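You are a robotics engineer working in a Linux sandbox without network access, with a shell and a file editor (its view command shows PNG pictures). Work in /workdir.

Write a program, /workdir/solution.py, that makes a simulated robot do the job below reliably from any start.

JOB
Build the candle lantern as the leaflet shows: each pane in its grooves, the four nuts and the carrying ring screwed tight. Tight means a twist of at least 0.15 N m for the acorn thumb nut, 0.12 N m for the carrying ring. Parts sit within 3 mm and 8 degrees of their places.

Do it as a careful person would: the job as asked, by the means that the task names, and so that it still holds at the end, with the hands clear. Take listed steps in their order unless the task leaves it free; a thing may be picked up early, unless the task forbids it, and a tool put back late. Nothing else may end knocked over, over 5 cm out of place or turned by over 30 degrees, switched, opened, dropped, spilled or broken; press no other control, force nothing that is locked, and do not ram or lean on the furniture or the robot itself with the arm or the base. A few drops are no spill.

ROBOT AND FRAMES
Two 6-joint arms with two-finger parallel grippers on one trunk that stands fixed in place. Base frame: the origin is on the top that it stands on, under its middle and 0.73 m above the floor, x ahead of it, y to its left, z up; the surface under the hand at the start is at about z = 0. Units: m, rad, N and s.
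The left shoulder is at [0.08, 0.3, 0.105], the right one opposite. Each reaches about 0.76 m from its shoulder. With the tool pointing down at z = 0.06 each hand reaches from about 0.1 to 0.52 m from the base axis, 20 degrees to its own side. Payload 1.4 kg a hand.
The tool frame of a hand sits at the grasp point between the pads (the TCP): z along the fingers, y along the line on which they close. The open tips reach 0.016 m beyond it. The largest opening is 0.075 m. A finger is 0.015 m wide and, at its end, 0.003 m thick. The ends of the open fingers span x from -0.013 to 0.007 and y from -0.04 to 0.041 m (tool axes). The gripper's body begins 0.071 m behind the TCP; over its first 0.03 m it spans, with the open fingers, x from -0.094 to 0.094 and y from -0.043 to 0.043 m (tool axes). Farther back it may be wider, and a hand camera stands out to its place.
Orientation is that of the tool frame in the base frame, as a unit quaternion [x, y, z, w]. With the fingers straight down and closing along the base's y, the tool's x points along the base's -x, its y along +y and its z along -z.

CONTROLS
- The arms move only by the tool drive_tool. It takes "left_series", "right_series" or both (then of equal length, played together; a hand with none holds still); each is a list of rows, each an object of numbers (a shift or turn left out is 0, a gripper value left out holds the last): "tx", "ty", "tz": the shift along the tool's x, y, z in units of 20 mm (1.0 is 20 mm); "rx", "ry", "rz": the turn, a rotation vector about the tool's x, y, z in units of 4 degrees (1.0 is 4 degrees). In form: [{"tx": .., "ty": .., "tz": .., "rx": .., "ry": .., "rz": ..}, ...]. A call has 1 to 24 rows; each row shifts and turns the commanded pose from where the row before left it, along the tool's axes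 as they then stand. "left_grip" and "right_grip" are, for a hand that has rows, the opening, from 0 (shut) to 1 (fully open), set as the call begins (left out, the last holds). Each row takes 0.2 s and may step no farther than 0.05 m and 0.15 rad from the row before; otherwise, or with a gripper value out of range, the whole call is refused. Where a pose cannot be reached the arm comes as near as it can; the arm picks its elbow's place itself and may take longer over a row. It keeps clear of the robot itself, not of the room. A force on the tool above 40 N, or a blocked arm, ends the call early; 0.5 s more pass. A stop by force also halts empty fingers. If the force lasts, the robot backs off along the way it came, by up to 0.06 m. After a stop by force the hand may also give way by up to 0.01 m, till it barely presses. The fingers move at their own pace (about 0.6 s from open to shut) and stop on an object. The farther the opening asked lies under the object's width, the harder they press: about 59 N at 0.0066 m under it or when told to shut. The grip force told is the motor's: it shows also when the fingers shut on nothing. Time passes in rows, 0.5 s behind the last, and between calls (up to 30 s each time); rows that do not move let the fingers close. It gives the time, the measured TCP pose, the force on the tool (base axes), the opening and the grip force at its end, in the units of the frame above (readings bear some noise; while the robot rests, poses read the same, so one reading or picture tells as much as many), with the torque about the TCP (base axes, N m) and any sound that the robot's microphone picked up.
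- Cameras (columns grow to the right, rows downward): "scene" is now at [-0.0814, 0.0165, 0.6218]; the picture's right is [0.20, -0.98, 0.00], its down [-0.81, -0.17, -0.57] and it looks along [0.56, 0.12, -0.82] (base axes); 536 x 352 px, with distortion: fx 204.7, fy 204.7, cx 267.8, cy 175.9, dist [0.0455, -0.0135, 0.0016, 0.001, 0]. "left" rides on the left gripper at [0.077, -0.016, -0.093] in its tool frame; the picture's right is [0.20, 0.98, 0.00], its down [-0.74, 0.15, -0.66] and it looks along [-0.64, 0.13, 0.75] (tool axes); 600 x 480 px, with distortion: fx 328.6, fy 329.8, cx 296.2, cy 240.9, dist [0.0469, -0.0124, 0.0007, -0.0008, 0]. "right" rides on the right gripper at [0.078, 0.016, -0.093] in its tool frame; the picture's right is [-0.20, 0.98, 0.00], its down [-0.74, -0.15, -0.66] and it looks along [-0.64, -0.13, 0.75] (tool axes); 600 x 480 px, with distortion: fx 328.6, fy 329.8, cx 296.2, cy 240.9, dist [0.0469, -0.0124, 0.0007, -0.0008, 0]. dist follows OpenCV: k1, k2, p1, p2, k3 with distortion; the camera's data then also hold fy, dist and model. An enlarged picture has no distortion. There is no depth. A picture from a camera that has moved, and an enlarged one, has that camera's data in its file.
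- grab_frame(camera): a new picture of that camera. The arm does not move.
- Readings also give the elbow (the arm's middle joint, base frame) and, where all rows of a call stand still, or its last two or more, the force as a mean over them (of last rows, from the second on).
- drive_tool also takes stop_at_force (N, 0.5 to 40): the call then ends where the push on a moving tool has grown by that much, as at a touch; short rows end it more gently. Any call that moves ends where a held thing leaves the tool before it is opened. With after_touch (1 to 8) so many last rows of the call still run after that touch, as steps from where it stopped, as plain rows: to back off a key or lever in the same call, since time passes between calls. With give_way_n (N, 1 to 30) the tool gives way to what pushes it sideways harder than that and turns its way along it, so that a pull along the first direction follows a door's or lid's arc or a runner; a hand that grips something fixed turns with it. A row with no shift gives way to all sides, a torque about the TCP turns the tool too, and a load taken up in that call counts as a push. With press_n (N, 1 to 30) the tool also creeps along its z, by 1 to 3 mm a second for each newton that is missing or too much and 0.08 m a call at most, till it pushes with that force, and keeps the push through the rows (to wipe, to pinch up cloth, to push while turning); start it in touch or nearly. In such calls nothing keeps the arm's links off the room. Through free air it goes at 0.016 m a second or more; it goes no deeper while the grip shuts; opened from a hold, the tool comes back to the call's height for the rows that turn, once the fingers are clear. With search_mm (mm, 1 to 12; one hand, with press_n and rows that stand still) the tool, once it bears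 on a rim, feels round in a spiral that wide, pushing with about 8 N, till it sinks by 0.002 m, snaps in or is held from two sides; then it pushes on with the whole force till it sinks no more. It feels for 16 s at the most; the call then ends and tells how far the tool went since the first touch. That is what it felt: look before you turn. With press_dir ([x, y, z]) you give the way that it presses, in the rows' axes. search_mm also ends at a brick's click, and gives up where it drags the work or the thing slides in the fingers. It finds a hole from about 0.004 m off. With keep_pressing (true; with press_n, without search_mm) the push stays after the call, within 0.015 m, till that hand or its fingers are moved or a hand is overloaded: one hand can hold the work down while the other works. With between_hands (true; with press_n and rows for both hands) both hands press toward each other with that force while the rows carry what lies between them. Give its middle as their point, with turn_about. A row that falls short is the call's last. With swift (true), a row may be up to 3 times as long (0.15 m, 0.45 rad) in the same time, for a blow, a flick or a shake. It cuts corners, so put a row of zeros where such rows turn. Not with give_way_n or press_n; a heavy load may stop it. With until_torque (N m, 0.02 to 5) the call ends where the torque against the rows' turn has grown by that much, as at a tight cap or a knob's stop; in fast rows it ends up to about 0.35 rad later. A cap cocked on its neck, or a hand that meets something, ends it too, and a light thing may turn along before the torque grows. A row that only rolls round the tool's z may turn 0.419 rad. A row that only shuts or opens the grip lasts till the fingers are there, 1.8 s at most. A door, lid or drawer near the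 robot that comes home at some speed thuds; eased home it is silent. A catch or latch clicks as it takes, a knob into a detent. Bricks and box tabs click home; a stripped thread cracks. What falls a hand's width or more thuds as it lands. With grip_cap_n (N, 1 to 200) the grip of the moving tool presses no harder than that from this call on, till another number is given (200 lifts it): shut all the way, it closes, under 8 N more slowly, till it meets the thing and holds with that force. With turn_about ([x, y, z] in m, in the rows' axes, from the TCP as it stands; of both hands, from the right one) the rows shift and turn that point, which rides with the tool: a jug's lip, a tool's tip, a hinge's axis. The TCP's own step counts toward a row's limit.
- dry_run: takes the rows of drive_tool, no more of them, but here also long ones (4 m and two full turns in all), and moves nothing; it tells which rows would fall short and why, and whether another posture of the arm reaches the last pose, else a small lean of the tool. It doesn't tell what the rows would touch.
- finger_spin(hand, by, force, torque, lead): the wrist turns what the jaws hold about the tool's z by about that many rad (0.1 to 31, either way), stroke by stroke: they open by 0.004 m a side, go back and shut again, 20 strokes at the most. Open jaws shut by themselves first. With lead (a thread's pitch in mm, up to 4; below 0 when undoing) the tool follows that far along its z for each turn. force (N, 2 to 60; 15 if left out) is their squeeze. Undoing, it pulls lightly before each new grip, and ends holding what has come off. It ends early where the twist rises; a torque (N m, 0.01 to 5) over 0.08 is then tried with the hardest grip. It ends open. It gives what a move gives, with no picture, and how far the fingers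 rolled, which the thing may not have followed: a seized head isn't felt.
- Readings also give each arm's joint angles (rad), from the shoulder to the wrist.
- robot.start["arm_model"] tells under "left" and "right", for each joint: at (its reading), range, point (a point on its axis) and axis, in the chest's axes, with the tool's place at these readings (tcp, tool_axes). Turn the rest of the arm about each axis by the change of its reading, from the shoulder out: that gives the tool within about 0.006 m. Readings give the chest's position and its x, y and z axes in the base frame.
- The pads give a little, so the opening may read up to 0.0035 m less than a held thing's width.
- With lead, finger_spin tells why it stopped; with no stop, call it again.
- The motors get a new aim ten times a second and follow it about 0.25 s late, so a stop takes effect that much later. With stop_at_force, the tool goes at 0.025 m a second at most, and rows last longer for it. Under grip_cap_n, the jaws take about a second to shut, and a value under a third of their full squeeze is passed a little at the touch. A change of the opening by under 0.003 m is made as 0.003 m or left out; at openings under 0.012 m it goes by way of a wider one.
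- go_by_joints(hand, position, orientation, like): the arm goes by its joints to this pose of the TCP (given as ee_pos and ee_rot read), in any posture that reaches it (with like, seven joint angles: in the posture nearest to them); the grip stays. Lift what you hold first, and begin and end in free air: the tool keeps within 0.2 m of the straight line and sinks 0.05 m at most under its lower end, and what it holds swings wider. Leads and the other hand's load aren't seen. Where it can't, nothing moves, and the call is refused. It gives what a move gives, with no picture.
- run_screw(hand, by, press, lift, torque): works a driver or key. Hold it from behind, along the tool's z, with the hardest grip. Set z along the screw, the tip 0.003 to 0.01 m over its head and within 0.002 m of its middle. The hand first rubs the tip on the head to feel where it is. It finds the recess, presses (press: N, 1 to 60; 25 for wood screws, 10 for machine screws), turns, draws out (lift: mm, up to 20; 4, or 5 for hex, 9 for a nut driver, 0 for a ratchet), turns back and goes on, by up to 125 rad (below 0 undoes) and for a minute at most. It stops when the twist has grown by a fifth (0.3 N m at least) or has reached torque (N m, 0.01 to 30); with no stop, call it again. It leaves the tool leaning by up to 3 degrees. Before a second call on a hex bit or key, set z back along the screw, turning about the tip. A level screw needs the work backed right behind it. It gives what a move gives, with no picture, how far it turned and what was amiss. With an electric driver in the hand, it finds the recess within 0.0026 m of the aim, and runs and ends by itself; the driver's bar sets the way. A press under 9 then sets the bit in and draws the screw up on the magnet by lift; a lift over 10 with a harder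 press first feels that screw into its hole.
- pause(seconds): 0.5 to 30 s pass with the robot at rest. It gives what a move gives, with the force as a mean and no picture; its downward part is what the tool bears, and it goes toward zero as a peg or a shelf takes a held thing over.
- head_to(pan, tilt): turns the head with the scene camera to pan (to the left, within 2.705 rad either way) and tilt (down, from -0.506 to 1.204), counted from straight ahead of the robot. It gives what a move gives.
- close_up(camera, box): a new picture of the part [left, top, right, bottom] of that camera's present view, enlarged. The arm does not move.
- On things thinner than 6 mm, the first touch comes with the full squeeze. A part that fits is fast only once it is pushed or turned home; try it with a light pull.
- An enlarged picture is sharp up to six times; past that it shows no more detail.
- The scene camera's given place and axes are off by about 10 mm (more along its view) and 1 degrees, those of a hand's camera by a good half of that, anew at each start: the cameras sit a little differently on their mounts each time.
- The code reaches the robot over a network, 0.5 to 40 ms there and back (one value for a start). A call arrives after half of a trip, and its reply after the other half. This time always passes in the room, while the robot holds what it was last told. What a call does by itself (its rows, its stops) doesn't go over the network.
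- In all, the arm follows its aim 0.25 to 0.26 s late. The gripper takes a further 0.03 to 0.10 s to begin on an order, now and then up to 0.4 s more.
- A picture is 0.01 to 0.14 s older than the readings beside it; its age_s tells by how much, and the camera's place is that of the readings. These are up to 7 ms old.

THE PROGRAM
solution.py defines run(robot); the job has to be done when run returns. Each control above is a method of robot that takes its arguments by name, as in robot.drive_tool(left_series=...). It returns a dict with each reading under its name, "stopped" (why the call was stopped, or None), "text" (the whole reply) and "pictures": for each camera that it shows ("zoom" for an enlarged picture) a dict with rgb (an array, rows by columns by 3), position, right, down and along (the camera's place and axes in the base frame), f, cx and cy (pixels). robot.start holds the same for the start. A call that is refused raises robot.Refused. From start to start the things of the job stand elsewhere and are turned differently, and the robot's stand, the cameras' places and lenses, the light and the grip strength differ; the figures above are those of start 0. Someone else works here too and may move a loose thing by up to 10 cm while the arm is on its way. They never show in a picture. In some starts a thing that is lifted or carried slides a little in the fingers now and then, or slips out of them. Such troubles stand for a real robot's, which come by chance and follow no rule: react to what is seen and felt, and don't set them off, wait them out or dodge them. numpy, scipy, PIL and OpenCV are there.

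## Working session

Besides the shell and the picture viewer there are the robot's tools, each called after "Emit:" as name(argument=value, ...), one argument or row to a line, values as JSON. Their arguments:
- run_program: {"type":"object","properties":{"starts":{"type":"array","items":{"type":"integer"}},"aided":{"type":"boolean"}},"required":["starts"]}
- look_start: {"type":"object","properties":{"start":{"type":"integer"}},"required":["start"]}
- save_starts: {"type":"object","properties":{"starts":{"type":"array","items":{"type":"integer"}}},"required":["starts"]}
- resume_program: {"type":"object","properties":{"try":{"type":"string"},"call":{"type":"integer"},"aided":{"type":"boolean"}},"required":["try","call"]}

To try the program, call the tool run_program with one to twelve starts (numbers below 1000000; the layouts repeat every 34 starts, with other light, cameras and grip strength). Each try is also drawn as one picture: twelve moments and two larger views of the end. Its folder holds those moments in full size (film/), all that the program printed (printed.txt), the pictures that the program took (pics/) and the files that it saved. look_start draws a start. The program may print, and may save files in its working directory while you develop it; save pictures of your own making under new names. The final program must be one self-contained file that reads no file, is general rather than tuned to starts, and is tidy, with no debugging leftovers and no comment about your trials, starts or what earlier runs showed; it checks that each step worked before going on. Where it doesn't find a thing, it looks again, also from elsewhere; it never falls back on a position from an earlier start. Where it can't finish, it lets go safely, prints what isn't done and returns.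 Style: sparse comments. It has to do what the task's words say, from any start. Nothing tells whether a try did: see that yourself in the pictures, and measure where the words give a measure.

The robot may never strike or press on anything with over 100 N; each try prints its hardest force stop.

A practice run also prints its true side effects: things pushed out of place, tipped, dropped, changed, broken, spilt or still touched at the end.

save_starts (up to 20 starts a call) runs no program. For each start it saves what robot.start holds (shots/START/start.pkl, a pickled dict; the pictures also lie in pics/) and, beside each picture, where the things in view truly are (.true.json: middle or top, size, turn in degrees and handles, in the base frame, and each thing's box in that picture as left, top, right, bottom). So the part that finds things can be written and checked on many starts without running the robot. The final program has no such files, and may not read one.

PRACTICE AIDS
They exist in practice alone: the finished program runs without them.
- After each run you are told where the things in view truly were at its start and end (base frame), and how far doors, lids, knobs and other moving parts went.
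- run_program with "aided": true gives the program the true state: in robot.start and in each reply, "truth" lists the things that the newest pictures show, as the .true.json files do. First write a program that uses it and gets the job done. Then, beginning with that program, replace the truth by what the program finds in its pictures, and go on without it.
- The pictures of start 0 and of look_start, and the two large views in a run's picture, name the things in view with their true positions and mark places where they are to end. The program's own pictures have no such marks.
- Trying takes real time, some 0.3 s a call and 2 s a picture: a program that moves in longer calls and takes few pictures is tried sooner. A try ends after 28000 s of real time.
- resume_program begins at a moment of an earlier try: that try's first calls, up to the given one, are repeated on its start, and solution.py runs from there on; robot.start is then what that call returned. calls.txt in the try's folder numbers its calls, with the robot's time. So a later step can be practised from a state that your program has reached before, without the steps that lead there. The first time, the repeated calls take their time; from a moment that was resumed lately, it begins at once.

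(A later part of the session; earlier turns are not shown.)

```bash
cd /workdir && cat src/70_handle.py src/80_job.py
```

```text
# ---------------------------------------------------------- handling parts

HOVER = 0.045
HAND_DOUBT = spread(0.8, 0.8, 0.8, 0.17, 0.17, 0.17)
STILL = np.eye(4)[None]
ROUND = turn(Z, degrees(0, 345, 15))
FOUR_WAYS = ROUND[::6]
TWO_WAYS = ROUND[::12]


class Hold:
    """The ways to hold one kind of part: poses of the tool in the part's frame."""

    def __init__(self, grips, symmetry, width, gap, force, play):
        self.grips, self.symmetry = grips.reshape(-1, 4, 4), symmetry.reshape(-1, 4, 4)
        self.width, self.gap, self.force, self.play = np.multiply(width, MM), gap * MM, force, play


def pinch(heights, tilts, depth, offsets=(0,)):
    """Tool poses that put the point at each height of the part this far beyond the TCP (mm)."""
    height, tilt, offset = grid(heights, tilts, offsets)
    return shift(offset * MM, 0, height * MM) @ tool(0, tilt) @ shift(z=-depth * MM)


def hoop_pinch(tilts):
    return shift(z=HOOP_AT) @ pinch([0], tilts, 3) @ shift(0.004)


def either_end(length):
    return np.array([np.eye(4), shift(z=length) @ turn(X, PI)])


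USUAL_PLAY = spread(1.5, 0.4, 1.5, 0.7, 2, 0.7)
HOLDS = {
    "socket": Hold(pinch([30.5], degrees(0, 50, 5), 8), ROUND, 42, 52, 25, USUAL_PLAY),
    "candle": Hold(pinch([54], degrees(0, 60, 5), 5), ROUND, 35, 46, 25, USUAL_PLAY),
    "post": Hold(FOUR_WAYS[:, None] @ pinch([98, 113], degrees(-112, 112, 8), 10),
                 turn(Z, PI / 4) @ either_end(POST_LENGTH) @ turn(Z, -PI / 4), 20, 32, 50, spread(1, 0.3, 1, 0.5, 1.5, 0.5)),
    "pane": Hold(pinch([100, 110], degrees(-50, 55, 5), 2, [0, 15]), TWO_WAYS[:, None] @ either_end(PANE_HEIGHT),
                 3, 18, 59, spread(1.5, 0.3, 1.5, 0.5, 1.5, 0.7)),
    "roof": Hold(ROUND[:6, None] @ pinch([59.5], degrees(0, 50, 5), 0), FOUR_WAYS, 40, 54, 59, spread(1.5, 0.4, 1.5, 0.7, 3, 0.7)),
    "nut": Hold(pinch([15], degrees(0, 50, 5), 7), ROUND, 22, 32, 35, USUAL_PLAY),
    "ring": Hold(FOUR_WAYS[:2, None] @ hoop_pinch(degrees(0, 55, 5)), TWO_WAYS, (9, 42), 56, 40, USUAL_PLAY),
}
PASSED_BY_HAND = "post", "pane"


def stacked(poses, top, step=0.015):
    """The poses on the way up from each pose."""
    return above(poses[..., None, :, :], np.linspace(0, top, int(top / step) + 2))


def backed(poses, distance):
    return poses @ shift(z=-distance)


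def tool_ways(name, poses, top, turns):
    """For each pose of a part and each grip, the tool's poses on the way up and through the turns."""
    tools = poses[:, None, None] @ turns @ HOLDS[name].grips[:, None]
    return stacked(tools, top, 0.025).reshape(tools.shape[:2] + (-1, 4, 4))


def downward(ways):
    return ways[..., 0, 2, 2] < -np.cos(57 * DEG)


def eased(arm, poses, below=0, share=1):
    """The tool poses, pitched outward about a point this far below them where the wrist is near its limit."""
    q = arm.joints(poses)
    pivot = flat(poses[..., 0, 3], poses[..., 1, 3], q[..., 0], poses[..., 2, 3] - below)
    return pivot @ turn(Y, -share * np.clip(1.1 * (q[..., 3] - 1.35), 0, 0.5)) @ inv(pivot) @ poses


def comfort(side, q):
    """How comfortably the joints follow each way: below 0.2 not at all, 1 well."""
    score = np.minimum(slack(side, q).min(-1) / 0.3, 1.5)
    return np.where(abs(np.diff(q, axis=-2)).max((-1, -2), initial=0) > 1, -1, score)


class Choice:
    """For each grip of a part: how easy it is for an arm at the best of some poses, and that pose."""

    def __init__(self, arm, ease, poses):
        self.arm, self.ease, self.poses = arm, ease.max(0), poses[ease.argmax(0)]


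def common_grip(firsts, lasts):
    """The ease, the choices and the grip with which one arm best does both."""
    plans = []
    for first, last in zip(firsts, lasts):
        ease = np.minimum(np.minimum(first.ease, last.ease), 1) + 0.05 * last.ease * (first.ease > 0.2)
        plans.append((ease.max(), first, last, ease.argmax()))
    return max(plans, key=lambda plan: plan[0])


class Handler(Bench):
    """Picks parts up, passes them on and sets them down."""

    def ease(self, arm, ways, gap, ignore):
        """The comfort of each way, lowered where room is short."""
        q = arm.joints(ways)
        score = comfort(arm.side, q)
        good = score > 0.2
        score[~good] = 0
        if good.any():
            room = arm.clearance(q[good].reshape(-1, 6), self.obstacles(arm, ignore, False), gap, headroom=0.008)
            room = room.reshape(good.sum(), -1).min(1) / 0.012
            score[good] = 0.9 * np.minimum(score[good], room) + 0.05 * (score[good] + room)
        return score

    def choices(self, part, poses, top=None, turns=STILL):
        """The choice of each arm for lifting the part from these poses, or for keeping it upright up to the top."""
        choices = []
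        for arm in self.arms:
            ways = tool_ways(part.name, poses, top or HOVER, turns)
            if not top:
                ways[:, :, -1] = eased(arm, ways[:, :, -1])
            ease = np.zeros(ways.shape[:2])
            ease[downward(ways)] = self.ease(arm, ways[downward(ways)], HOLDS[part.name].gap, [part])
            choices.append(Choice(arm, ease * (1 - self.variety * self.rng.random(ease.shape) * (ease > 0.4)), poses))
        return choices

    def locate(self, arm, part, doubt):
        """Finds a part anew with the hand's camera; the doubt about its place is in mm."""
        points, holder = cloud_of([part]), self.other(arm)
        views = [arm.camera.look(np.vstack([points + 3 * doubt * MM * d for d in np.r_[np.eye(3), -np.eye(3)]]))]
        free = {holder.grasp: HOLDS[part.name].play} if holder.load is part else {part: freedom(part, doubt, 3)}
        if holder.load is part and doubt > 3:
            views.append(holder.camera.look(points))
        fit = Fit(views, [[part]], {**free, arm.hand: doubt * HAND_DOUBT}, self.bodies())
        log("locate", part.name, fit.quality(part), *map(mmdeg, (fit.x * fit.sigmas).reshape(-1, 6)), fit=fit)
        if fit.quality(part, view=views[0]) < 0.55:
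            fit.undo()
            raise Lost(f"the {part.name} is not where it was")
        arm.trust()
        return views[0]

    def reach(self, arm, goal, gap=None):
        """Travels to a tool pose, sending the other arm away if it is near."""
        other = self.other(arm)
        if not other.load and norm(cloud_of(other.bodies) - goal[:3, 3]).min() < 0.3:
            self.park(other)
        self.travel(arm, arm.joints(goal), gap)

    def approach(self, arm, part, grip, gap, away=above):
        """Brings the open fingers around the part by sight; tells whether they got there."""
        hover = away(part.pose @ grip, HOVER)
        self.reach(arm, eased(arm, hover) if away is above else hover, gap)
        for doubt in (4, 2):
            self.locate(arm, part, doubt)
            arm.settle(away(part.pose @ grip, 0.028), 0.0015)
        arm.glide(part.pose @ grip)
        log("near grip", mmdeg(to_twist(inv(part.pose @ grip) @ arm.hand.pose)))
        if norm((part.pose @ grip - arm.hand.pose)[:3, 3]) < 0.008:
            arm.settle(part.pose @ grip, 0.0012, 2)
        log("at grip", mmdeg(to_twist(inv(part.pose @ grip) @ arm.hand.pose)))
        return norm((part.pose @ grip - arm.hand.pose)[:3, 3]) < 0.005

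    def pick(self, arm, part, grip, away=above):
        if not (self.approach(arm, part, grip, HOLDS[part.name].gap, away) and self.close_on(arm, part)):
            arm.grip(HOLDS[part.name].gap)
            arm.glide(away(arm.commanded, HOVER))
            raise Lost(f"the fingers missed the {part.name}")

    def close_on(self, arm, part):
        hold = HOLDS[part.name]
        arm.grip(0, hold.force)
        log("gripped", part.name, arm.gap * 1000, arm.squeeze)
        if arm.gap < 0.0008 or np.all(abs(arm.gap + 0.0015 - hold.width) > 0.0035):
            return False
        part.attach(arm.grasp)
        part.T = shift(y=-apply(part.T, part.shape.core)[Y]) @ part.T
        arm.load, arm.held_gap = part, arm.gap
        return True

    def let_go(self, arm):
        arm.grip(HOLDS[arm.unload().name].gap)

    def rise(self, arm, height, pace=0.4):
        """Goes straight up as far as the arm can, by this height at most."""
        way = stacked(arm.commanded, height, 0.005)
        way = way[np.cumprod(slack(arm.side, arm.joints(way)) > 0.03, dtype=bool)]
        if len(way) > 1:
            arm.follow(way, pace)

    def take(self, choice, k, part):
        """Picks up a resting part with the k-th grip, tilting it on the way up if the wrist needs that."""
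        arm = choice.arm
        if arm.load is not part:
            part.put(choice.poses[k])
            self.pick(arm, part, HOLDS[part.name].grips[k])
            heights = np.linspace(0, 0.14, 29)
            way = eased(arm, above(arm.commanded, heights), arm.commanded[2, 3], ramp(heights, 0.026, HOVER))
            good = (self.ease(arm, way[:, None], arm.gap, ()) > 0.2) | (heights < 0.031)
            arm.follow(way[np.cumprod(good, dtype=bool)], 0.4)
        return arm

    def free_spots(self, part, taken):
        """Places on the table where the part keeps well away from everything, and from these points."""
        spots = table_grid(0.025)
        spots = spots[(abs(spots[:, X] - 0.31) < 0.2) & (abs(spots[:, Y]) < 0.46)]
        others = [f for f in self.things if f is not part] + [self.mast] + [arm.pedestal for arm in self.arms]
        points = np.r_[cloud_of(others)[::3], taken]
        room = (cdist(spots[:, :2], points[:, :2]) - 0.3 * np.minimum(points[:, Z], 0.15)).min(1)
        size = norm((apply(part.pose, part.shape.corners) - apply(part.pose, part.shape.core))[:, :2]).max()
        return spots[room > min(size + 0.03, np.sort(room)[-10])]

    def relocate(self, part, least=0.2, lasts=None, taken=np.zeros((0, 3))):
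        """Moves a part to a free spot from where it can go on to one of the last choices, if that is easy enough."""
        hold, spots, options = HOLDS[part.name], self.free_spots(part, taken), []
        for first in self.beginnings(part):
            for k in np.argsort(-first.ease)[:min(3, np.sum(first.ease > least))]:
                rest = RESTS[part.name][0] if first.arm.load is part else first.poses[k]
                rest = shift(*-apply(rest, part.shape.core)[:2]) @ rest
                x, y, _ = self.rng.choice(spots, 200).T
                poses = flat(x, y, self.rng.uniform(-PI, PI, len(x))) @ rest
                ease = self.ease(first.arm, stacked(poses @ hold.grips[k], HOVER, 0.025), hold.gap, [part])
                rating = np.minimum(ease, min(first.ease[k], 1)) - 0.6 * norm((poses[:, :2, 3] - (0.3, 0)) * (1, 0.5))
                options += [(rating[i], first, k, poses[i]) for i in np.argsort(-rating)[:8] if ease[i] > least]
        best, plan = least, None
        for _, first, k, pose in sorted(options, key=lambda option: -option[0]):
            onward = common_grip(self.choices(part, pose @ hold.symmetry), lasts)[0] if lasts else 1
            if onward > best:
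                best, plan = onward, (first, k, pose)
            if plan and best > (0.8 * min(1, max(last.ease.max() for last in lasts)) if lasts else 0):
                break
        log("relocate", part.name, best, plan and plan[2][:2, 3])
        if plan:
            first, k, pose = plan
            self.set_down(self.take(first, k, part), pose)
        return plan is not None

    def set_down(self, arm, pose):
        part = arm.load
        self.reach(arm, self.hand_for(arm, above(pose, HOVER)))
        arm.settle(self.hand_for(arm, above(pose, 0.008)), 0.001)
        arm.glide(self.hand_for(arm, above(pose, -0.002)), 0.1)
        self.let_go(arm)
        part.put(pose)
        self.rise(arm, HOVER)

    def meeting(self, giver, part, grip, wishes):
        """The best way to pass on a part held with this grip: rating, giver's pose, symmetry and taker's grip."""
        taker, hold = self.other(giver), HOLDS[part.name]
        way, k = grid(np.arange(len(hold.symmetry)), np.flatnonzero(wishes > 0.2))
        grips = inv(grip) @ hold.symmetry[way] @ hold.grips[k]
        points = np.vstack([apply(T, shape.cloud) for T, shape, _ in gripper(giver.side, np.eye(4), hold.gap)])
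        room = np.min([shape.nearest(T, points) for T, shape, _ in gripper(taker.side, grips, hold.gap)], 0)
        worth = np.minimum(np.minimum(wishes[k], 1), (room - 0.006) / 0.012)
        best = np.argsort(-worth - 0.2 * self.rng.random(len(k)))[:min(30, np.sum(worth > 0.2))]
        x, y, z, pitch, yaw, roll = self.rng.uniform((0.22, -0.15, 0.2, 0.6, -1.2, -1.7), (0.48, 0.15, 0.42, 2.9, 1.2, 1.7), (1200, 6)).T
        hands = flat(x, y, np.arctan2(y - 0.3 * giver.side, x - 0.06), z) @ turn(Y, pitch) @ turn(X, yaw) @ turn(Z, roll)
        ease = np.minimum(*(slack(giver.side, giver.joints(backed(hands, d))) for d in (0, HOVER))) / 0.3
        hands, ease = hands[ease > 0.5], ease[ease > 0.5, None]
        for d in (0, HOVER):
            ease = np.minimum(ease, slack(taker.side, joints_for(taker.side, backed(hands[:, None] @ grips[best], d))) / 0.4)
        rating = np.minimum(ease, worth[best]) + 0.1 * (np.minimum(ease, 1.5) + worth[best] - 2)
        things = cloud_of([f for f in self.things if f is not part] + [self.mast])
        for i, j in zip(*np.unravel_index(np.argsort(-rating, None)[:min(40, np.sum(rating > 0.15))], rating.shape)):
            q = giver.joints(backed(hands[i], np.array([0, HOVER])))
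            links = np.vstack([apply(giver.frames(q[0])[n], shape.cloud) for n, shape in ARM_LINKS.items()])
            others = taker.joints(backed(hands[i] @ grips[best[j]], np.array([0, HOVER])))
            if (giver.clearance(q, things, hold.gap, (part.shape, inv(grip))).min() > 0.02
                    and taker.clearance(others, np.r_[things, links], hold.gap).min() > 0.02):
                return rating[i, j], hands[i], hold.symmetry[way[best[j]]], k[best[j]]
        return 0, None, None, None

    def passes(self, part, firsts, lasts):
        """The best plan with one or two hand-overs: rating, first choice and grip, meetings and last choice."""
        hold, best = HOLDS[part.name], (0,)
        outward = np.clip(-hold.grips[:, 2, 2] / 0.7, 0, 1)
        tries = [(min(a.ease[k], b.ease.max(), 1) * (0.5 if a.arm is b.arm else 1), a, k, b)
                 for a in firsts for b in lasts for k in np.flatnonzero(a.ease > 0.2)]
        tries.sort(key=lambda t: -t[0] - 0.3 * outward[t[2]] - 3 * hold.grips[t[2], 2, 3])
        for limit, first, k, last in tries[:30]:
            if 0.75 * limit < best[0]:
                continue
            arm, grip, meetings = first.arm, k, []
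            for wishes in [outward, last.ease][first.arm is not last.arm:]:
                rating, *meeting, grip = self.meeting(arm, part, hold.grips[grip], wishes)
                limit, arm = min(limit, rating), self.other(arm)
                if limit <= best[0]:
                    break
                meetings.append((*meeting, grip))
            else:
                best = limit, first, k, meetings, last
        return best

    def hand_over(self, giver, hand, way, k):
        taker, part = self.other(giver), giver.load
        self.reach(giver, hand)
        part.T = part.T @ way
        self.pick(taker, part, HOLDS[part.name].grips[k], backed)
        self.let_go(giver)
        giver.glide(backed(giver.commanded, HOVER), 0.5)
        return taker

    def beginnings(self, part):
        """The choice of each arm for picking the part up; a part that is in hand stays as it is."""
        hold = HOLDS[part.name]
        if part.parent not in [arm.grasp for arm in self.arms]:
            return self.choices(part, part.pose @ hold.symmetry)
        off = norm(to_twist(part.parent.T @ part.T @ hold.symmetry[:, None] @ hold.grips) * REACH)
        way = off.min(1).argmin()
        part.T, part.parent.T = part.parent.T @ part.T @ hold.symmetry[way], np.eye(4)
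        return [Choice(arm, 1.0 * (off[[way]] == off.min()) * (arm.load is part), STILL) for arm in self.arms]

    def fetch(self, part, seats, top, turns=STILL):
        """Brings the part to this height over one of its seats, which are given in the base's frame."""
        firsts = self.beginnings(part)
        lasts = self.choices(part, self.base.pose @ seats, top, turns)
        ease, first, last, k = common_grip(firsts, lasts)
        possible = min(max(c.ease.max() for c in choices) for choices in (firsts, lasts))
        log("plan", part.name, ease, first.arm.name, [c.ease.max().round(2) for c in firsts + lasts])
        meetings = []
        awkward = ease < np.clip(0.5 * possible, 0.2, 0.5)
        if awkward and part.name in PASSED_BY_HAND:
            plan = self.passes(part, firsts, lasts)
            log("passes", plan[0])
            if plan[0] > max(ease, 0):
                ease, first, k, meetings, last = plan
        elif awkward and self.relocate(part, max(1.3 * ease, 0.2), lasts):
            return self.fetch(part, seats, top, turns)
        if ease < 0.2:
            raise Trouble(f"no arm can bring the {part.name} to its place")
        arm = self.take(first, k, part)
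        for hand, way, k in meetings:
            arm = self.hand_over(arm, hand, way, k)
        seat = inv(self.base.pose) @ last.poses[k]
        self.reach(arm, self.hand_for(arm, self.base.pose @ above(seat, top)))
        return arm, seat

    def hand_for(self, arm, pose):
        """The tool pose that puts the held part at this pose."""
        return pose @ inv(arm.grasp.T @ arm.load.T)
# ------------------------------------------------------------------ the job

class Builder(Arranger):
    def __init__(self, robot):
        super().__init__(robot)
        self.unsure, self.tight = False, []

    def prepare(self):
        self.clear_the_view()
        self.persist(self.calibrate)

    def open_seats(self, name):
        taken = [f.T[:3, 3] for f in self.seated(name)]
        return np.concatenate([T for T in STEPS[name].seats if all(norm(T[0, :2, 3] - p[:2]) > 0.02 for p in taken)])

    def next_part(self, name):
        parts = [arm.load for arm in self.arms if arm.load] or self.loose(name)
        if not parts:
            raise Lost(f"no {name} is to be seen")
        return max(parts, key=lambda part: max(c.ease.max() for c in self.beginnings(part)) + 0.3 * self.rng.random())

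    def find_grooves(self, post):
        """Looks at two faces of a lying post and turns its frame so that the grooves lie on +x and +y."""
        middle = apply(post.pose, post.shape.core)
        arm = self.left if middle[Y] > 0 else self.right
        self.watch(arm, middle, post.pose[:3, Z], 0.7)
        view = self.locate(arm, post, 4)
        eye = unit(apply(inv(post.pose), view.frame.pose[:3, 3]) - post.shape.core)
        across, along = np.meshgrid(np.linspace(-0.008, 0.008, 33), np.linspace(0.02, 0.105, 30))
        face = np.stack([POST_HALF + 0 * across, across, along], -1)
        grooved = np.zeros(4)
        for k, T in enumerate(FOUR_WAYS):
            if T[:3, X] @ eye > 0.3:
                shade = np.log(np.median(view.sample(view.project(apply(post.pose @ T, face)))[..., 0], 0))
                steps = abs(shade[3:] - shade[:-3])
                grooved[k] = np.clip(np.log(steps[7:-7].max() / 0.25), -1, 1)
                log("groove", k, T[:3, X] @ eye, T[:3, X] @ post.pose[2, :3], steps[7:-7].max(), np.r_[steps[:5], steps[-5:]].max())
        if np.count_nonzero(grooved) < 2:
            raise Trouble("the grooves of a post cannot be seen")
        post.T = post.T @ FOUR_WAYS[np.argmax(grooved + np.roll(grooved, -1) - np.roll(grooved, -2) - np.roll(grooved, -3))]
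        post.shape = SHAPES["grooved post"]
        log("grooves", grooved)

    def build_in(self, name):
        part, step = self.next_part(name), STEPS[name]
        if part.shape is SHAPES["post"]:
            self.find_grooves(part)
        arm, seat = self.fetch(part, self.open_seats(name), step.top, step.turns)
        self.watching = False
        deep = step.top - step.entry > 0.05
        if name == "pane":
            seat = self.enter_grooves(arm, seat, step.entry, step.limit)
        else:
            if deep:
                self.line_up(arm, above(seat, step.top), 2, 0.001, 0.004)
            self.enter(arm, seat, step.entry, step.limit, step.depths)
        if name in TURNING:
            self.start_thread(arm, seat)
        else:
            self.put_home(arm, seat)
        if deep:
            self.rise(arm, step.top - HOVER)

    def recover(self):
        """Gets the hands clear and looks at everything anew."""
        for arm in self.arms:
            lowest = cloud_of(arm.fingers + [arm.load] * bool(arm.load))[:, Z].min()
            if lowest < ROD_TOP + 0.02 and arm.hand.pose[2, Z] < -0.4 and not self.is_parked(arm):
                self.rise(arm, ROD_TOP + 0.02 - lowest, 0.25)
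        self.survey()

    def persist(self, action, *arguments):
        """Tries an action several times, looking at everything anew after each trouble."""
        for attempt in range(6):
            try:
                if self.unsure:
                    self.recover()
                self.unsure = False
                action(*arguments)
                self.variety = 0
                log("done", action.__name__, done=self)
                return
            except Trouble as trouble:
                log("TROUBLE", trouble)
                self.unsure, self.variety = True, 0.5
                if attempt == 5:
                    raise

    def finished(self, name):
        return [f for f in self.seated(name) if name not in TURNING or f in self.tight]

    def advance(self, name):
        """Builds in one more part of this kind, or tightens one."""
        slack_parts = [f for f in self.seated(name) if f not in self.finished(name)]
        if slack_parts:
            self.tighten(slack_parts[0])
            self.tight.append(slack_parts[0])
        elif len(self.seated(name)) < COUNTS[name]:
            self.build_in(name)

    def build(self):
        if not self.seated("socket"):
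            self.persist(self.place_base)
        for name in STEPS:
            if name == "post" and not self.seated(name):
                self.persist(self.make_room, self.base.T[None])
            while len(self.finished(name)) < COUNTS[name]:
                self.persist(self.advance, name)
        for arm in self.arms:
            self.persist(self.park, arm)
```

```bash
cd /workdir && cat src/75_fit.py src/77_screw.py src/78_site.py
```

```text
# ------------------------------------------------------------ fitting parts

# How far built-in parts can lie from their places.
SEATED_PLAY = {"post": spread(0.5, 0.5, 0.1, 0.3, 0.3, 3), "roof": spread(0.5, 0.5, 0.3, 0.1, 0.1, 0.4)}
# The points of a part that have to meet their guides, where that is not just its middle.
GUIDED = {"pane": np.array([(-PANE_HALF, 0, 0), (PANE_HALF, 0, 0)]), "roof": CORNERS[:, :3, 3]}
# Where to aim in each try, along and across the tool's heading: a part that is held up slides away from the wrist.
PECKS = MM * np.array([(-0.8, 0), (-1, 0), (-1, 0.8), (-1, -0.8), (-2, 0), (0.3, 0), (-1, 1.6), (-1, -1.6), (-3, 0), (1.3, 0)])


def guided(part):
    return GUIDED.get(part.name, np.zeros((1, 3)))


class Fitter(Handler):
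    """Lines held parts up by sight and lowers them into their seats. Places are poses in the base's frame."""

    def lantern(self):
        """The built-in parts by which the cameras find the lantern."""
        return [self.base] + self.seated("post") + self.seated("roof")

    def watch(self, observer, point, across, dip=0.2):
        """Brings the free hand's camera to where it best sees a shift of the point across its view."""
        holder = self.other(observer)
        swept = [cloud_of(holder.bodies[:3] + holder.links[2:]) - [0, 0, h] for h in (-0.025, 0.05, 0.1, 0.15)]
        points = np.vstack([self.obstacles(observer)] + swept)
        for distances, roll, stray, count in (((0.15, 0.32), 0.9, 0, 200), ((0.15, 0.42), PI, 0.65, 1200)):
            q = self.vantages(observer, point, distances, roll, stray)
            eyes = (observer.frames(q)[-1] @ observer.camera.frame.T)[:, :3, 3]
            rays = unit(point - eyes)
            rating = (-abs(rays @ across) - abs(rays[:, 2] + dip) - 1.5 * norm(point - eyes)
                      - 0.15 * norm((q - observer.q) * LEVERS))
            best = np.argsort(-rating)[:count]
            best = best[observer.clearance(q[best], points) > 0.02][:40]
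            if len(best) >= 5:
                break
        solids = Solids([f for f in self.bodies() if f not in observer.bodies])
        marks = point + [(0, 0, h) for h in (-0.04, -0.025, -0.01, 0.01, 0.03)]
        for k in best:
            rating[k] += 2 * np.mean(solids.cast(eyes[k], marks)[0] > norm(marks - eyes[k]) - 0.025)
        if len(best):
            self.travel(observer, q[best[rating[best].argmax()]])
        return len(best) > 0

    def inspect(self, arm, doubt, limit):
        """Fits the held part and the lantern in the pictures, from more sides until the doubt is under the limit."""
        part, observer, lantern = arm.load, self.other(arm), self.lantern()
        focus, points = part.pose[:3, 3], cloud_of(lantern + [part])
        near = points[norm(points - focus) < 0.11]
        views = [arm.camera.look(np.r_[near, cloud_of([part])]), self.head.look(points)]
        if self.watching and observer.camera.sees(focus, 40):
            views.append(observer.snapshot(near))
        for attempt in range(3):
            free = {arm.grasp: doubt * HOLDS[part.name].play, arm.hand: 2 * doubt * HAND_DOUBT,
                    self.base: freedom(self.base, doubt, 0.5 * doubt), self.head.frame: 0.4 * HAND_DOUBT,
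                    **{view.frame: 4 * HAND_DOUBT for view in views[2:]},
                    **{f: SEATED_PLAY[f.name] for f in lantern[1:]}}
            fit = Fit(views, [[part], lantern], free, self.bodies())
            size, direction = max((fit.doubt(part, self.base, p) for p in apply(part.pose, guided(part))), key=lambda d: d[0])
            good = min(fit.quality(part), fit.quality(*lantern)) > 0.5
            log("inspect", part.name, [round(fit.quality(*g, view=v), 2) for g in ([part], lantern) for v in views], size * 1000,
                *map(mmdeg, (fit.x * fit.sigmas).reshape(-1, 6)[:3]), fit=fit, views=views)
            if (good and size < limit) or attempt == 2 or not self.watch(observer, focus, direction):
                break
            self.watching = True
            fit.undo()
            views.append(observer.snapshot(near))
        fit.undo(*([self.head.frame] if good else fit.frames))
        arm.trust()
        return good

    def miss(self, arm, place):
        """How far the held part's guided points lie from where they belong: sideways and upward."""
        off = apply(inv(self.base.pose) @ arm.load.pose, guided(arm.load)) - apply(place, guided(arm.load))
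        log("miss", mmdeg(to_twist(inv(self.base.pose @ place) @ arm.load.pose)), arm.force)
        return norm(off[:, :2]).max(), off[:, Z].max()

    def look_again(self, arm, doubt, limit):
        if not self.inspect(arm, doubt, limit) and not self.inspect(arm, 5, limit):
            raise Trouble(f"the {arm.load.name} or the lantern is not where it was")
        if norm(to_twist(arm.grasp.T)[3:]) > 10 * DEG:
            raise Trouble(f"the {arm.load.name} has turned in the fingers")

    def line_up(self, arm, place, doubt, limit, within):
        """Holds the part at this place in free air, and looks until it hangs there."""
        for attempt in range(3):
            self.hover(arm, place, within)
            self.look_again(arm, doubt, limit)
            if self.miss(arm, place)[0] < within:
                return
            doubt = 0.7
        self.hover(arm, place, within)

    def hover(self, arm, place, within):
        tips = apply(arm.grasp.T @ arm.load.T, guided(arm.load))
        arm.settle(self.hand_for(arm, self.base.pose @ place), 0.8 * within, 5, tips)

    def lower(self, arm, place, pace=0.1, **options):
        """Moves the part to this place; tells how far it stays off."""
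        arm.glide(self.hand_for(arm, self.base.pose @ place), pace, **options)
        sideways, upward = self.miss(arm, place)
        return max(0.7 * sideways, upward)

    def heading(self, arm):
        return unit((inv(self.base.pose) @ arm.hand.pose)[:3, Z] * [1, 1, 0])

    def enter(self, arm, seat, entry, limit, depths):
        """Brings the held part into the guide that it meets at the entry height, feeling whether it is held up."""
        self.line_up(arm, above(seat, entry + 0.014), 2, limit, 0.008)
        ahead = self.heading(arm)
        for k, (along, across) in enumerate(PECKS * limit / 0.0003):
            aim = shift(*along * ahead + across * np.cross([0, 0, 1], ahead)) @ above(seat, entry)
            self.line_up(arm, above(aim, 0.005), 3 if k else 0.7, limit, 3 * limit)
            log("peck", along * 1000, across * 1000)
            if all(self.lower(arm, above(aim, -depth)) < 0.0025 + max(0, depth - entry) for depth in depths):
                return
            self.lower(arm, above(aim, 0.007))
        raise Trouble(f"the {arm.load.name} does not go in")

    def grooves_at(self, seat):
        """The pane's seat as the two posts really stand, and half the distance between the grooves' floors."""
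        marks = np.vstack([apply(inv(seat) @ f.T, [(0.0075, 0, POST_LENGTH), (0, 0.0075, POST_LENGTH)]) for f in self.seated("post")])
        nominal = np.array([(-1, 0), (1, 0)]) * (ROD_AT - 0.0075)
        a, b = nominal + np.clip(marks[cdist(nominal, marks[:, :2]).argmin(1), :2] - nominal, -0.0015, 0.0015)
        return seat @ flat(*(a + b) / 2, np.arctan2(*(b - a)[::-1])), norm(b - a) / 2 + 0.0025

    def enter_grooves(self, arm, seat, entry, limit):
        """Dips the pane's corner next to the wrist into its groove, leans on that and brings the other corner in."""
        side = np.copysign(1, self.heading(arm) @ seat[:3, X])
        self.line_up(arm, above(seat, ROD_TOP + 0.012 - FLOOR), 2, limit, 0.002)
        for across in MM * np.array([0, 0, 0.8, -0.8, 1.5, -1.5]):
            slot, room = self.grooves_at(seat)
            log("slot", mmdeg(to_twist(inv(seat) @ slot)), room * 1000, side, across * 1000)
            way = [slot @ shift(side * (gap * MM - room), across, entry + height * MM) @ turn(Y, -side * lean * DEG) @ shift(side * PANE_HALF)
                   for gap, height, lean in ((1.5, 5, 5), (1.5, -4, 5), (-1, -5.5, 5), (-1, -13, 4), (0.3, -15, 0))]
            self.line_up(arm, way[0], 0.7, limit, 3 * limit)
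            if all(self.lower(arm, place) < 0.0042 for place in way[1:]):
                self.look_again(arm, 1.5, 2 * limit)
                if max(self.miss(arm, way[-1])) < 0.004:
                    return slot
            self.lower(arm, above(way[0], 0.003))
        raise Trouble("the pane does not go in")

    def sits(self, part, seat, within=0.0022):
        """Checks by sight that a part that was let go lies in its seat."""
        others = [f for f in self.lantern() if f is not part]
        points, top = cloud_of(others + [part]), apply(part.pose, part.shape.corners.max(0) * [0, 0, 1])
        views = [self.head.look(points)] + [arm.snapshot(points) for arm in self.arms if arm.camera.sees(top, 20)]
        yaw = 8 if part.name == "ring" else 2
        free = {part: spread(1, 1, 2.5, 0.5, 0.5, yaw), self.base: freedom(self.base, 1, 0.5), self.head.frame: 0.4 * HAND_DOUBT,
                **{view.frame: 4 * HAND_DOUBT for view in views[1:]}, **{f: SEATED_PLAY[f.name] for f in others[1:]}}
        fit = Fit(views, [[part], others], free, self.bodies())
        fit.undo(self.head.frame)
        off = to_twist(inv(seat) @ part.T)
        log("sits", part.name, fit.quality(part), mmdeg(off), fit=fit, views=views)
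        if fit.quality(part) < 0.4:
            part.attach(None)
            raise Lost(f"the {part.name} is not in its place")
        return norm(off[:2]) < 0.003 and off[Z] < within

    def feel_guides(self, arm, seat):
        """Takes it that the guides hold the part upright over its seat, wherever the hand was thought to be."""
        pose = inv(self.base.pose @ seat) @ arm.load.pose
        arm.hand.T = self.hand_for(arm, self.base.pose @ seat @ flat(0, 0, yaw_of(pose), pose[2, 3]))
        arm.trust()

    def leave(self, arm, seat):
        """Lets the part go in its seat and tells whether it sits well."""
        part = arm.load
        part.attach(self.base)
        part.T = seat
        self.let_go(arm)
        self.rise(arm, HOVER)
        return self.sits(part, seat)

    def put_home(self, arm, seat):
        """Lowers a part that is in its guides into its seat, lets go, and tries again while it does not sit well."""
        part = arm.load
        # A post's foot has to pass inside the base's rim, and then leaves the panes most room when pushed against it.
        swing = 0.016 * np.array([0, 0, 0, -1, 1, 0]) * (part.name == "post")
        outward = shift(z=POST_LENGTH) @ from_twist(swing) @ shift(z=-POST_LENGTH)
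        for attempt in range(3):
            if part.name in PASSED_BY_HAND:
                if self.lower(arm, above(seat, 0.014), 0.25, stop_at_force=20) > 0.008:
                    raise Trouble(f"the {part.name} does not go home")
                self.feel_guides(arm, seat)
                self.lower(arm, above(seat @ inv(outward), 0.009))
            self.lower(arm, above(seat @ inv(outward), -0.003))
            self.lower(arm, above(seat @ outward, -0.001))
            grip = inv(part.pose) @ arm.hand.pose
            if self.leave(arm, seat):
                return
            self.pick(arm, part, grip)
        raise Trouble(f"the {part.name} does not sit well")
# -------------------------------------------------------- screwing parts on

THREADS, PITCH = {"nut": 0.006, "ring": 0.0044}, 0.001
TWISTS = {"nut": 0.3, "ring": 0.2}
FIRST_TURN = turn(Z, -degrees(0, 60, 30))
STROKE_ANGLES = degrees(0, 355, 5)
# The grips for turning, an opening that clears the part all round, and the angle after which it can be gripped again.
TURNING = {"nut": (pinch([15], degrees(15, 50, 5), 7), 0.032, 1e-3),
           "ring": (hoop_pinch(degrees(40, 70, 5)), 0.058, PI / 2)}


def longest_run(good):
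    """First index and length of the longest run of true values around a circle."""
    lengths = np.cumprod([np.roll(good, -k) for k in range(len(good))], 0).sum(0)
    return lengths.argmax(), lengths.max()


class Strokes:
    """Turns a part clockwise with a hand that swings to and fro between two angles about the part's axis."""

    def __init__(self, arm, part, grip, first, last, at):
        self.arm, self.part, self.grip, self.axis = arm, part, grip, part.pose
        self.first, self.last, self.at = first, last, at
        self.turned = 0
        self.depth = part.T[2, 3] - SEAT_HEIGHT[part.name]

    def swing(self, angle, pace, press=0, **options):
        sunk = min(self.turned / (2 * PI) * PITCH, max(self.depth, 0))
        way = above(self.axis, -sunk - press) @ turn(Z, -np.linspace(self.at, angle, 30)) @ self.grip
        stopped = self.arm.follow(way, pace, **options)
        self.at = angle - wrap(angle + yaw_of(inv(self.axis) @ self.arm.hand.pose @ inv(self.grip)))
        return stopped

    def stroke(self, force, torque, pace, most, press=0):
        """One stroke, aimed lower by the press so that the lantern stays put; tells whether the twist stopped it."""
        _, gap, period = TURNING[self.part.name]
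        begin = self.first + (self.turned - self.first) % period
        if self.swing(begin, 1.0):
            raise Trouble(f"the hand cannot turn the {self.part.name}")
        self.arm.grip(0, force)
        gripped = 0.005 < self.arm.gap < gap - 0.006
        if gripped and press:
            self.swing(begin, pace, press)
        before = self.arm.gap, self.arm.torque[2], self.arm.force[2]
        stopped = gripped and self.swing(min(self.last, begin + most), pace, press, until_torque=torque)
        self.turned += self.at - begin
        log("stroke", force, round(before[0] * 1000, 1), round((self.at - begin) / DEG), round(self.turned / 2 / PI, 2), bool(stopped), before[1], self.arm.torque[2], before[2], self.arm.force)
        if press:
            self.swing(self.at, pace)
        self.arm.grip(gap)
        if not gripped:
            raise Trouble(f"the fingers missed the {self.part.name}")
        return bool(stopped) and stopped != "out of reach"

    def run_down(self):
        """Turns lightly until the part is snug, then firmly until well over the twist that it needs stops the hand."""
        while self.turned < 2 * PI * (self.depth / PITCH + 1.5) and not self.stroke(15, 0.1, 1.0, PI):
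            pass
        return any(self.stroke(59, TWISTS[self.part.name], 0.3, 35 * DEG, 0.005) for _ in range(4))


class Screwer(Fitter):
    """Starts the nuts and the ring on their threads and tightens them."""

    def start_thread(self, arm, seat):
        part = arm.load
        self.park(self.other(arm))
        arm.follow(self.hand_for(arm, self.base.pose @ above(seat, -0.002) @ turn(Z, -degrees(0, 60, 5))), 0.5, until_torque=0.15)
        self.miss(arm, seat)
        if not self.leave(arm, seat @ turn(Z, yaw_of(inv(self.base.pose @ seat) @ part.pose))):
            log("start_thread: sits badly")

    def plan_strokes(self, part):
        """The arm, the grip, the two angles of the longest stroke, and the angle at which to come and go."""
        grips, gap, period = TURNING[part.name]
        plans = []
        for arm, grip in itertools.product(self.arms, grips):
            tools = part.pose @ turn(Z, -STROKE_ANGLES) @ grip
            ease = self.ease(arm, above(tools[:, None], np.array([-THREADS[part.name], 0])), gap, [part])
            first, count = longest_run(ease > 0.35)
            angles = STROKE_ANGLES[1] * (first + np.arange(count))
            if count > 1 and angles[-1] - angles[0] > period + 9 * DEG:
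                entry = self.ease(arm, stacked(np.roll(tools, -first, 0)[:count], HOVER), gap, [part])
                worth = min(angles[-1] - angles[0], period + 20 * DEG if period > 1 else PI) - 0.3 * np.arccos(-grip[2, 2])
                plans.append((worth * (entry.max() > 0.2), arm, grip, angles[0], angles[-1], angles[entry.argmax()]))
        if not plans or max(plan[0] for plan in plans) <= 0:
            raise Trouble(f"no arm can turn the {part.name}")
        return max(plans, key=lambda plan: plan[0])[1:]

    def tighten(self, part):
        seat = flat(*part.T[:2, 3], yaw_of(part.T), SEAT_HEIGHT[part.name])
        part.T = above(seat, part.T[2, 3] - seat[2, 3])
        arm, grip, first, last, entry = self.plan_strokes(part)
        log("strokes", arm.name, np.arccos(-grip[2, 2]) / DEG, (last - first) / DEG, (entry - first) / DEG, part.T[2, 3] - seat[2, 3])
        if not self.approach(arm, part, turn(Z, -entry) @ grip, TURNING[part.name][1]):
            raise Lost(f"the fingers missed the {part.name}")
        strokes = Strokes(arm, part, grip, first, last, entry)
        try:
            tight = strokes.run_down()
            strokes.swing(entry, 1.0)
        finally:
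            part.T = above(part.T, -min(strokes.turned / (2 * PI) * PITCH, strokes.depth)) @ turn(Z, -strokes.turned)
        self.rise(arm, HOVER)
        if not (self.sits(part, seat @ turn(Z, -strokes.turned), 0.003) and tight):
            raise Trouble(f"the {part.name} does not go tight")
# ------------------------------------------------------ the lantern's place

class Step:
    """A step of the leaflet: its seats, each in all its equal turns, and how its parts get there."""

    def __init__(self, seats, height, guide_top, limit, turns=STILL):
        self.seats, self.limit, self.turns = above(seats, height), limit, turns
        self.entry, self.top = guide_top - height, max(ROD_TOP, guide_top) + 0.014 - height
        depth = min(0.013, self.entry + 0.002 if len(turns) > 1 else self.entry - 0.002)
        self.depths = np.linspace(depth, 0.004, int(depth / 0.004))[::-1]


STEPS = {"socket": Step(ROUND[None], FLOOR, PEG_TOP, 0.0004),
         "candle": Step(ROUND[None], FLOOR + CUP_FLOOR, FLOOR + CUP_TOP, 0.0004),
         "post": Step(CORNERS[:, None], FLOOR, ROD_TOP, 0.0003),
         "pane": Step(SIDES[:, None] @ TWO_WAYS, FLOOR, EAVES, 0.0003),
         "roof": Step(FOUR_WAYS[None], EAVES, ROD_TOP, 0.0003),
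         "nut": Step(CORNERS[:, None] @ ROUND, SEAT_HEIGHT["nut"] + THREADS["nut"], ROD_TOP, 0.0003, FIRST_TURN),
         "ring": Step(ROUND[None], SEAT_HEIGHT["ring"] + THREADS["ring"], EAVES + STUD_TOP, 0.0003, FIRST_TURN)}
WALLS = plain((-66, 66, -66, 66, 0, 150), (-25, 25, -25, 25, 150, 205))
ROD_GRIPS = (ROUND[:, None] @ pinch([70, 110], degrees(35, 60, 5), 5)).reshape(-1, 4, 4)
ROD_GAP = 0.028
DRAG_RADIUS = 0.074


@functools.cache
def hardest_tasks():
    """For each seat on the lantern's rim, the tool's ways to it that keep clear of the lantern, in the base's frame."""
    built, tasks = [Frame("base", shape=SHAPES["base"])], []
    for name, step in STEPS.items():
        parts = [Frame(name, T, shape=SHAPES[name]) for T in step.seats[:, 0]]
        if len(parts) == 4:
            ways, points = tool_ways(name, step.seats[0], step.top, step.turns), cloud_of(built + parts[1:])
            ways = ways[downward(ways)]
            tools = ways.reshape(-1, 4, 4)
            room = [shape.nearest(T, points) - margin for side in (1, -1)
                    for T, shape, margin in gripper(side, tools, HOLDS[name].gap, 0.008)]
            ways = ways[np.min(room, 0).reshape(len(ways), -1).min(1) > 0.006]
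            tasks += list(FOUR_WAYS[:, None, None] @ ways[::len(ways) // 100 + 1, [0, ways.shape[1] // 2, -1]])
        built += parts
    return tasks


def dragged(pose, rods, pulls, steps=10):
    """The poses that the base goes through when rods (given in its frame) are pulled straight."""
    poses = [np.tile(pose, (len(rods), 1, 1))]
    for _ in range(steps):
        lever = (poses[-1][:, :3, :3] @ rods[:, :3, 3:])[..., 0]
        spin = np.cross(lever, pulls / steps) / (DRAG_RADIUS ** 2 + 2 * ROD_AT ** 2)
        x, y, _ = (poses[-1][:, :3, 3] + pulls / steps - np.cross(spin, lever)).T
        poses.append(flat(x, y, yaw_of(poses[-1]) + spin[:, Z]))
    return np.stack(poses, 1)


class Arranger(Screwer):
    """Slides the base to where the arms reach all round it, and clears the table next to it."""

    def site_rating(self, poses, least=0):
        """The ease of the hardest step with the base at any of these poses, as long as that is above the least."""
        for pose, ways in itertools.product(poses, hardest_tasks()):
            if max(comfort(side, joints_for(side, pose @ ways)).max() for side in (1, -1)) < least:
                return 0
        rating = 1
        for pose, ways in itertools.product(poses, hardest_tasks()):
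            rating = min(rating, max(self.ease(arm, pose @ ways, 0.03, self.things).max() for arm in self.arms))
            if rating < least:
                return 0
        return rating

    def in_the_way(self, way):
        things = [f for f in self.things if not f.under(self.base)]
        rooms = [self.base.shape.nearest(way, cloud_of([f])) for f in things]
        return [f for f, room in zip(things, rooms) if room.min() < min(0.008, room[0] - 0.002)]

    def rod_grip(self, way, rod):
        """The ease, the arm and the grip for dragging the base along this way."""
        grips, plans = rod @ ROD_GRIPS, []
        for arm in self.arms:
            ease = self.ease(arm, backed(way[0] @ grips[:, None], np.array([0, HOVER / 2, HOVER])), ROD_GAP, ())
            some = np.flatnonzero(ease > 0.3)
            ways = backed(way[[5, -1, -1]] @ grips[some, None], np.array([0, 0, HOVER]))
            ease[some] = np.minimum(ease[some], self.ease(arm, ways, ROD_GAP, [self.base]))
            k = np.argmax(np.minimum(ease, 0.8) - 3 * grips[:, 2, 3] + 0.05 * ease)
            plans.append((ease[k], arm, grips[k]))
        return max(plans, key=lambda plan: plan[0])

    def plan_drag(self):
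        """The cheapest drag to a good place: the base's way, the things in it, the arm and its grip."""
        count = 2500
        rods = self.rng.choice(CORNERS, count)
        ways = dragged(self.base.T, rods, self.rng.normal(size=(count, 3)) * self.rng.uniform(0.01, 0.13, (count, 1)) * [1, 1, 0])
        x, y = ways[:, -1, :2, 3].T
        lengths = norm((ways[:, -1] - ways[:, 0])[:, :2, 3]) + 0.05 * abs(wrap(yaw_of(ways[:, -1]) - yaw_of(ways[:, 0])))
        best, plan = 0.5, None
        for k in np.argsort(lengths):
            if abs(x[k] - 0.265) > 0.075 or abs(y[k]) > 0.12 or lengths[k] > best:
                continue
            blockers = self.in_the_way(ways[k])
            cost = lengths[k] + sum(0.06 if f.name in HOLDS and f.name != "pane" else 1 for f in blockers)
            least = max(0.55, 0.75 - (best - cost) / 0.4)
            rating = cost < best and self.site_rating(ways[k, -1] @ turn(Z, degrees(-5, 5, 10)), least)
            if rating:
                ease, arm, grip = self.rod_grip(ways[k], rods[k])
                if ease > 0.4:
                    best, plan = cost + 0.4 * max(0, 0.75 - rating) - 0.005, (ways[k], blockers, arm, grip)
        return plan

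    def drag(self, arm, way, grip):
        base = self.base
        if self.approach(arm, base, grip, ROD_GAP, backed):
            arm.grip(0, 30)
            if 0.002 < arm.gap < 0.008:
                arm.follow(base.T @ inv(way[0]) @ way @ grip, 0.15, stop_at_force=30)
                log("dragged", arm.force, mmdeg(to_twist(inv(way[-1] @ grip) @ arm.hand.pose)))
                base.T = way[norm((way @ grip - arm.hand.pose)[:, :3, 3]).argmin()]
                arm.glide(arm.hand.pose)
            arm.grip(ROD_GAP)
        arm.glide(backed(arm.commanded, HOVER))

    def make_room(self, way, blockers=()):
        """Moves away the parts that are in the base's way or would be hard to reach once the walls are up."""
        walls = Frame("walls", way[-1], shape=WALLS)
        for part in [f for name in ("post", "roof", "nut", "ring", "socket", "candle") for f in self.loose(name)]:
            later = 0
            if part not in blockers:
                things = self.things
                self.things = [f for f in things if f is not self.base] + [walls]
                later = max(c.ease.max() for c in self.beginnings(part))
                self.things = things
            log("room", part.name, later)
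            if later < 0.85:
                self.relocate(part, np.clip(1.3 * later, 0.2, 0.95), taken=apply(way[::5], WALLS.cloud[::3]).reshape(-1, 3))

    def place_base(self):
        for attempt in range(4):
            log("site", self.site_rating([self.base.T]), self.base.T[:2, 3], yaw_of(self.base.T) / DEG)
            plan = not self.site_rating([self.base.T], 0.5 - 0.08 * attempt) and self.plan_drag()
            if not plan:
                break
            way, blockers, arm, grip = plan
            log("drag", way[-1, :2, 3], yaw_of(way[-1]) / DEG, [f.name for f in blockers], arm.name, grip[2, 3])
            self.make_room(way, blockers)
            self.drag(arm, way, grip)
            self.survey()
```

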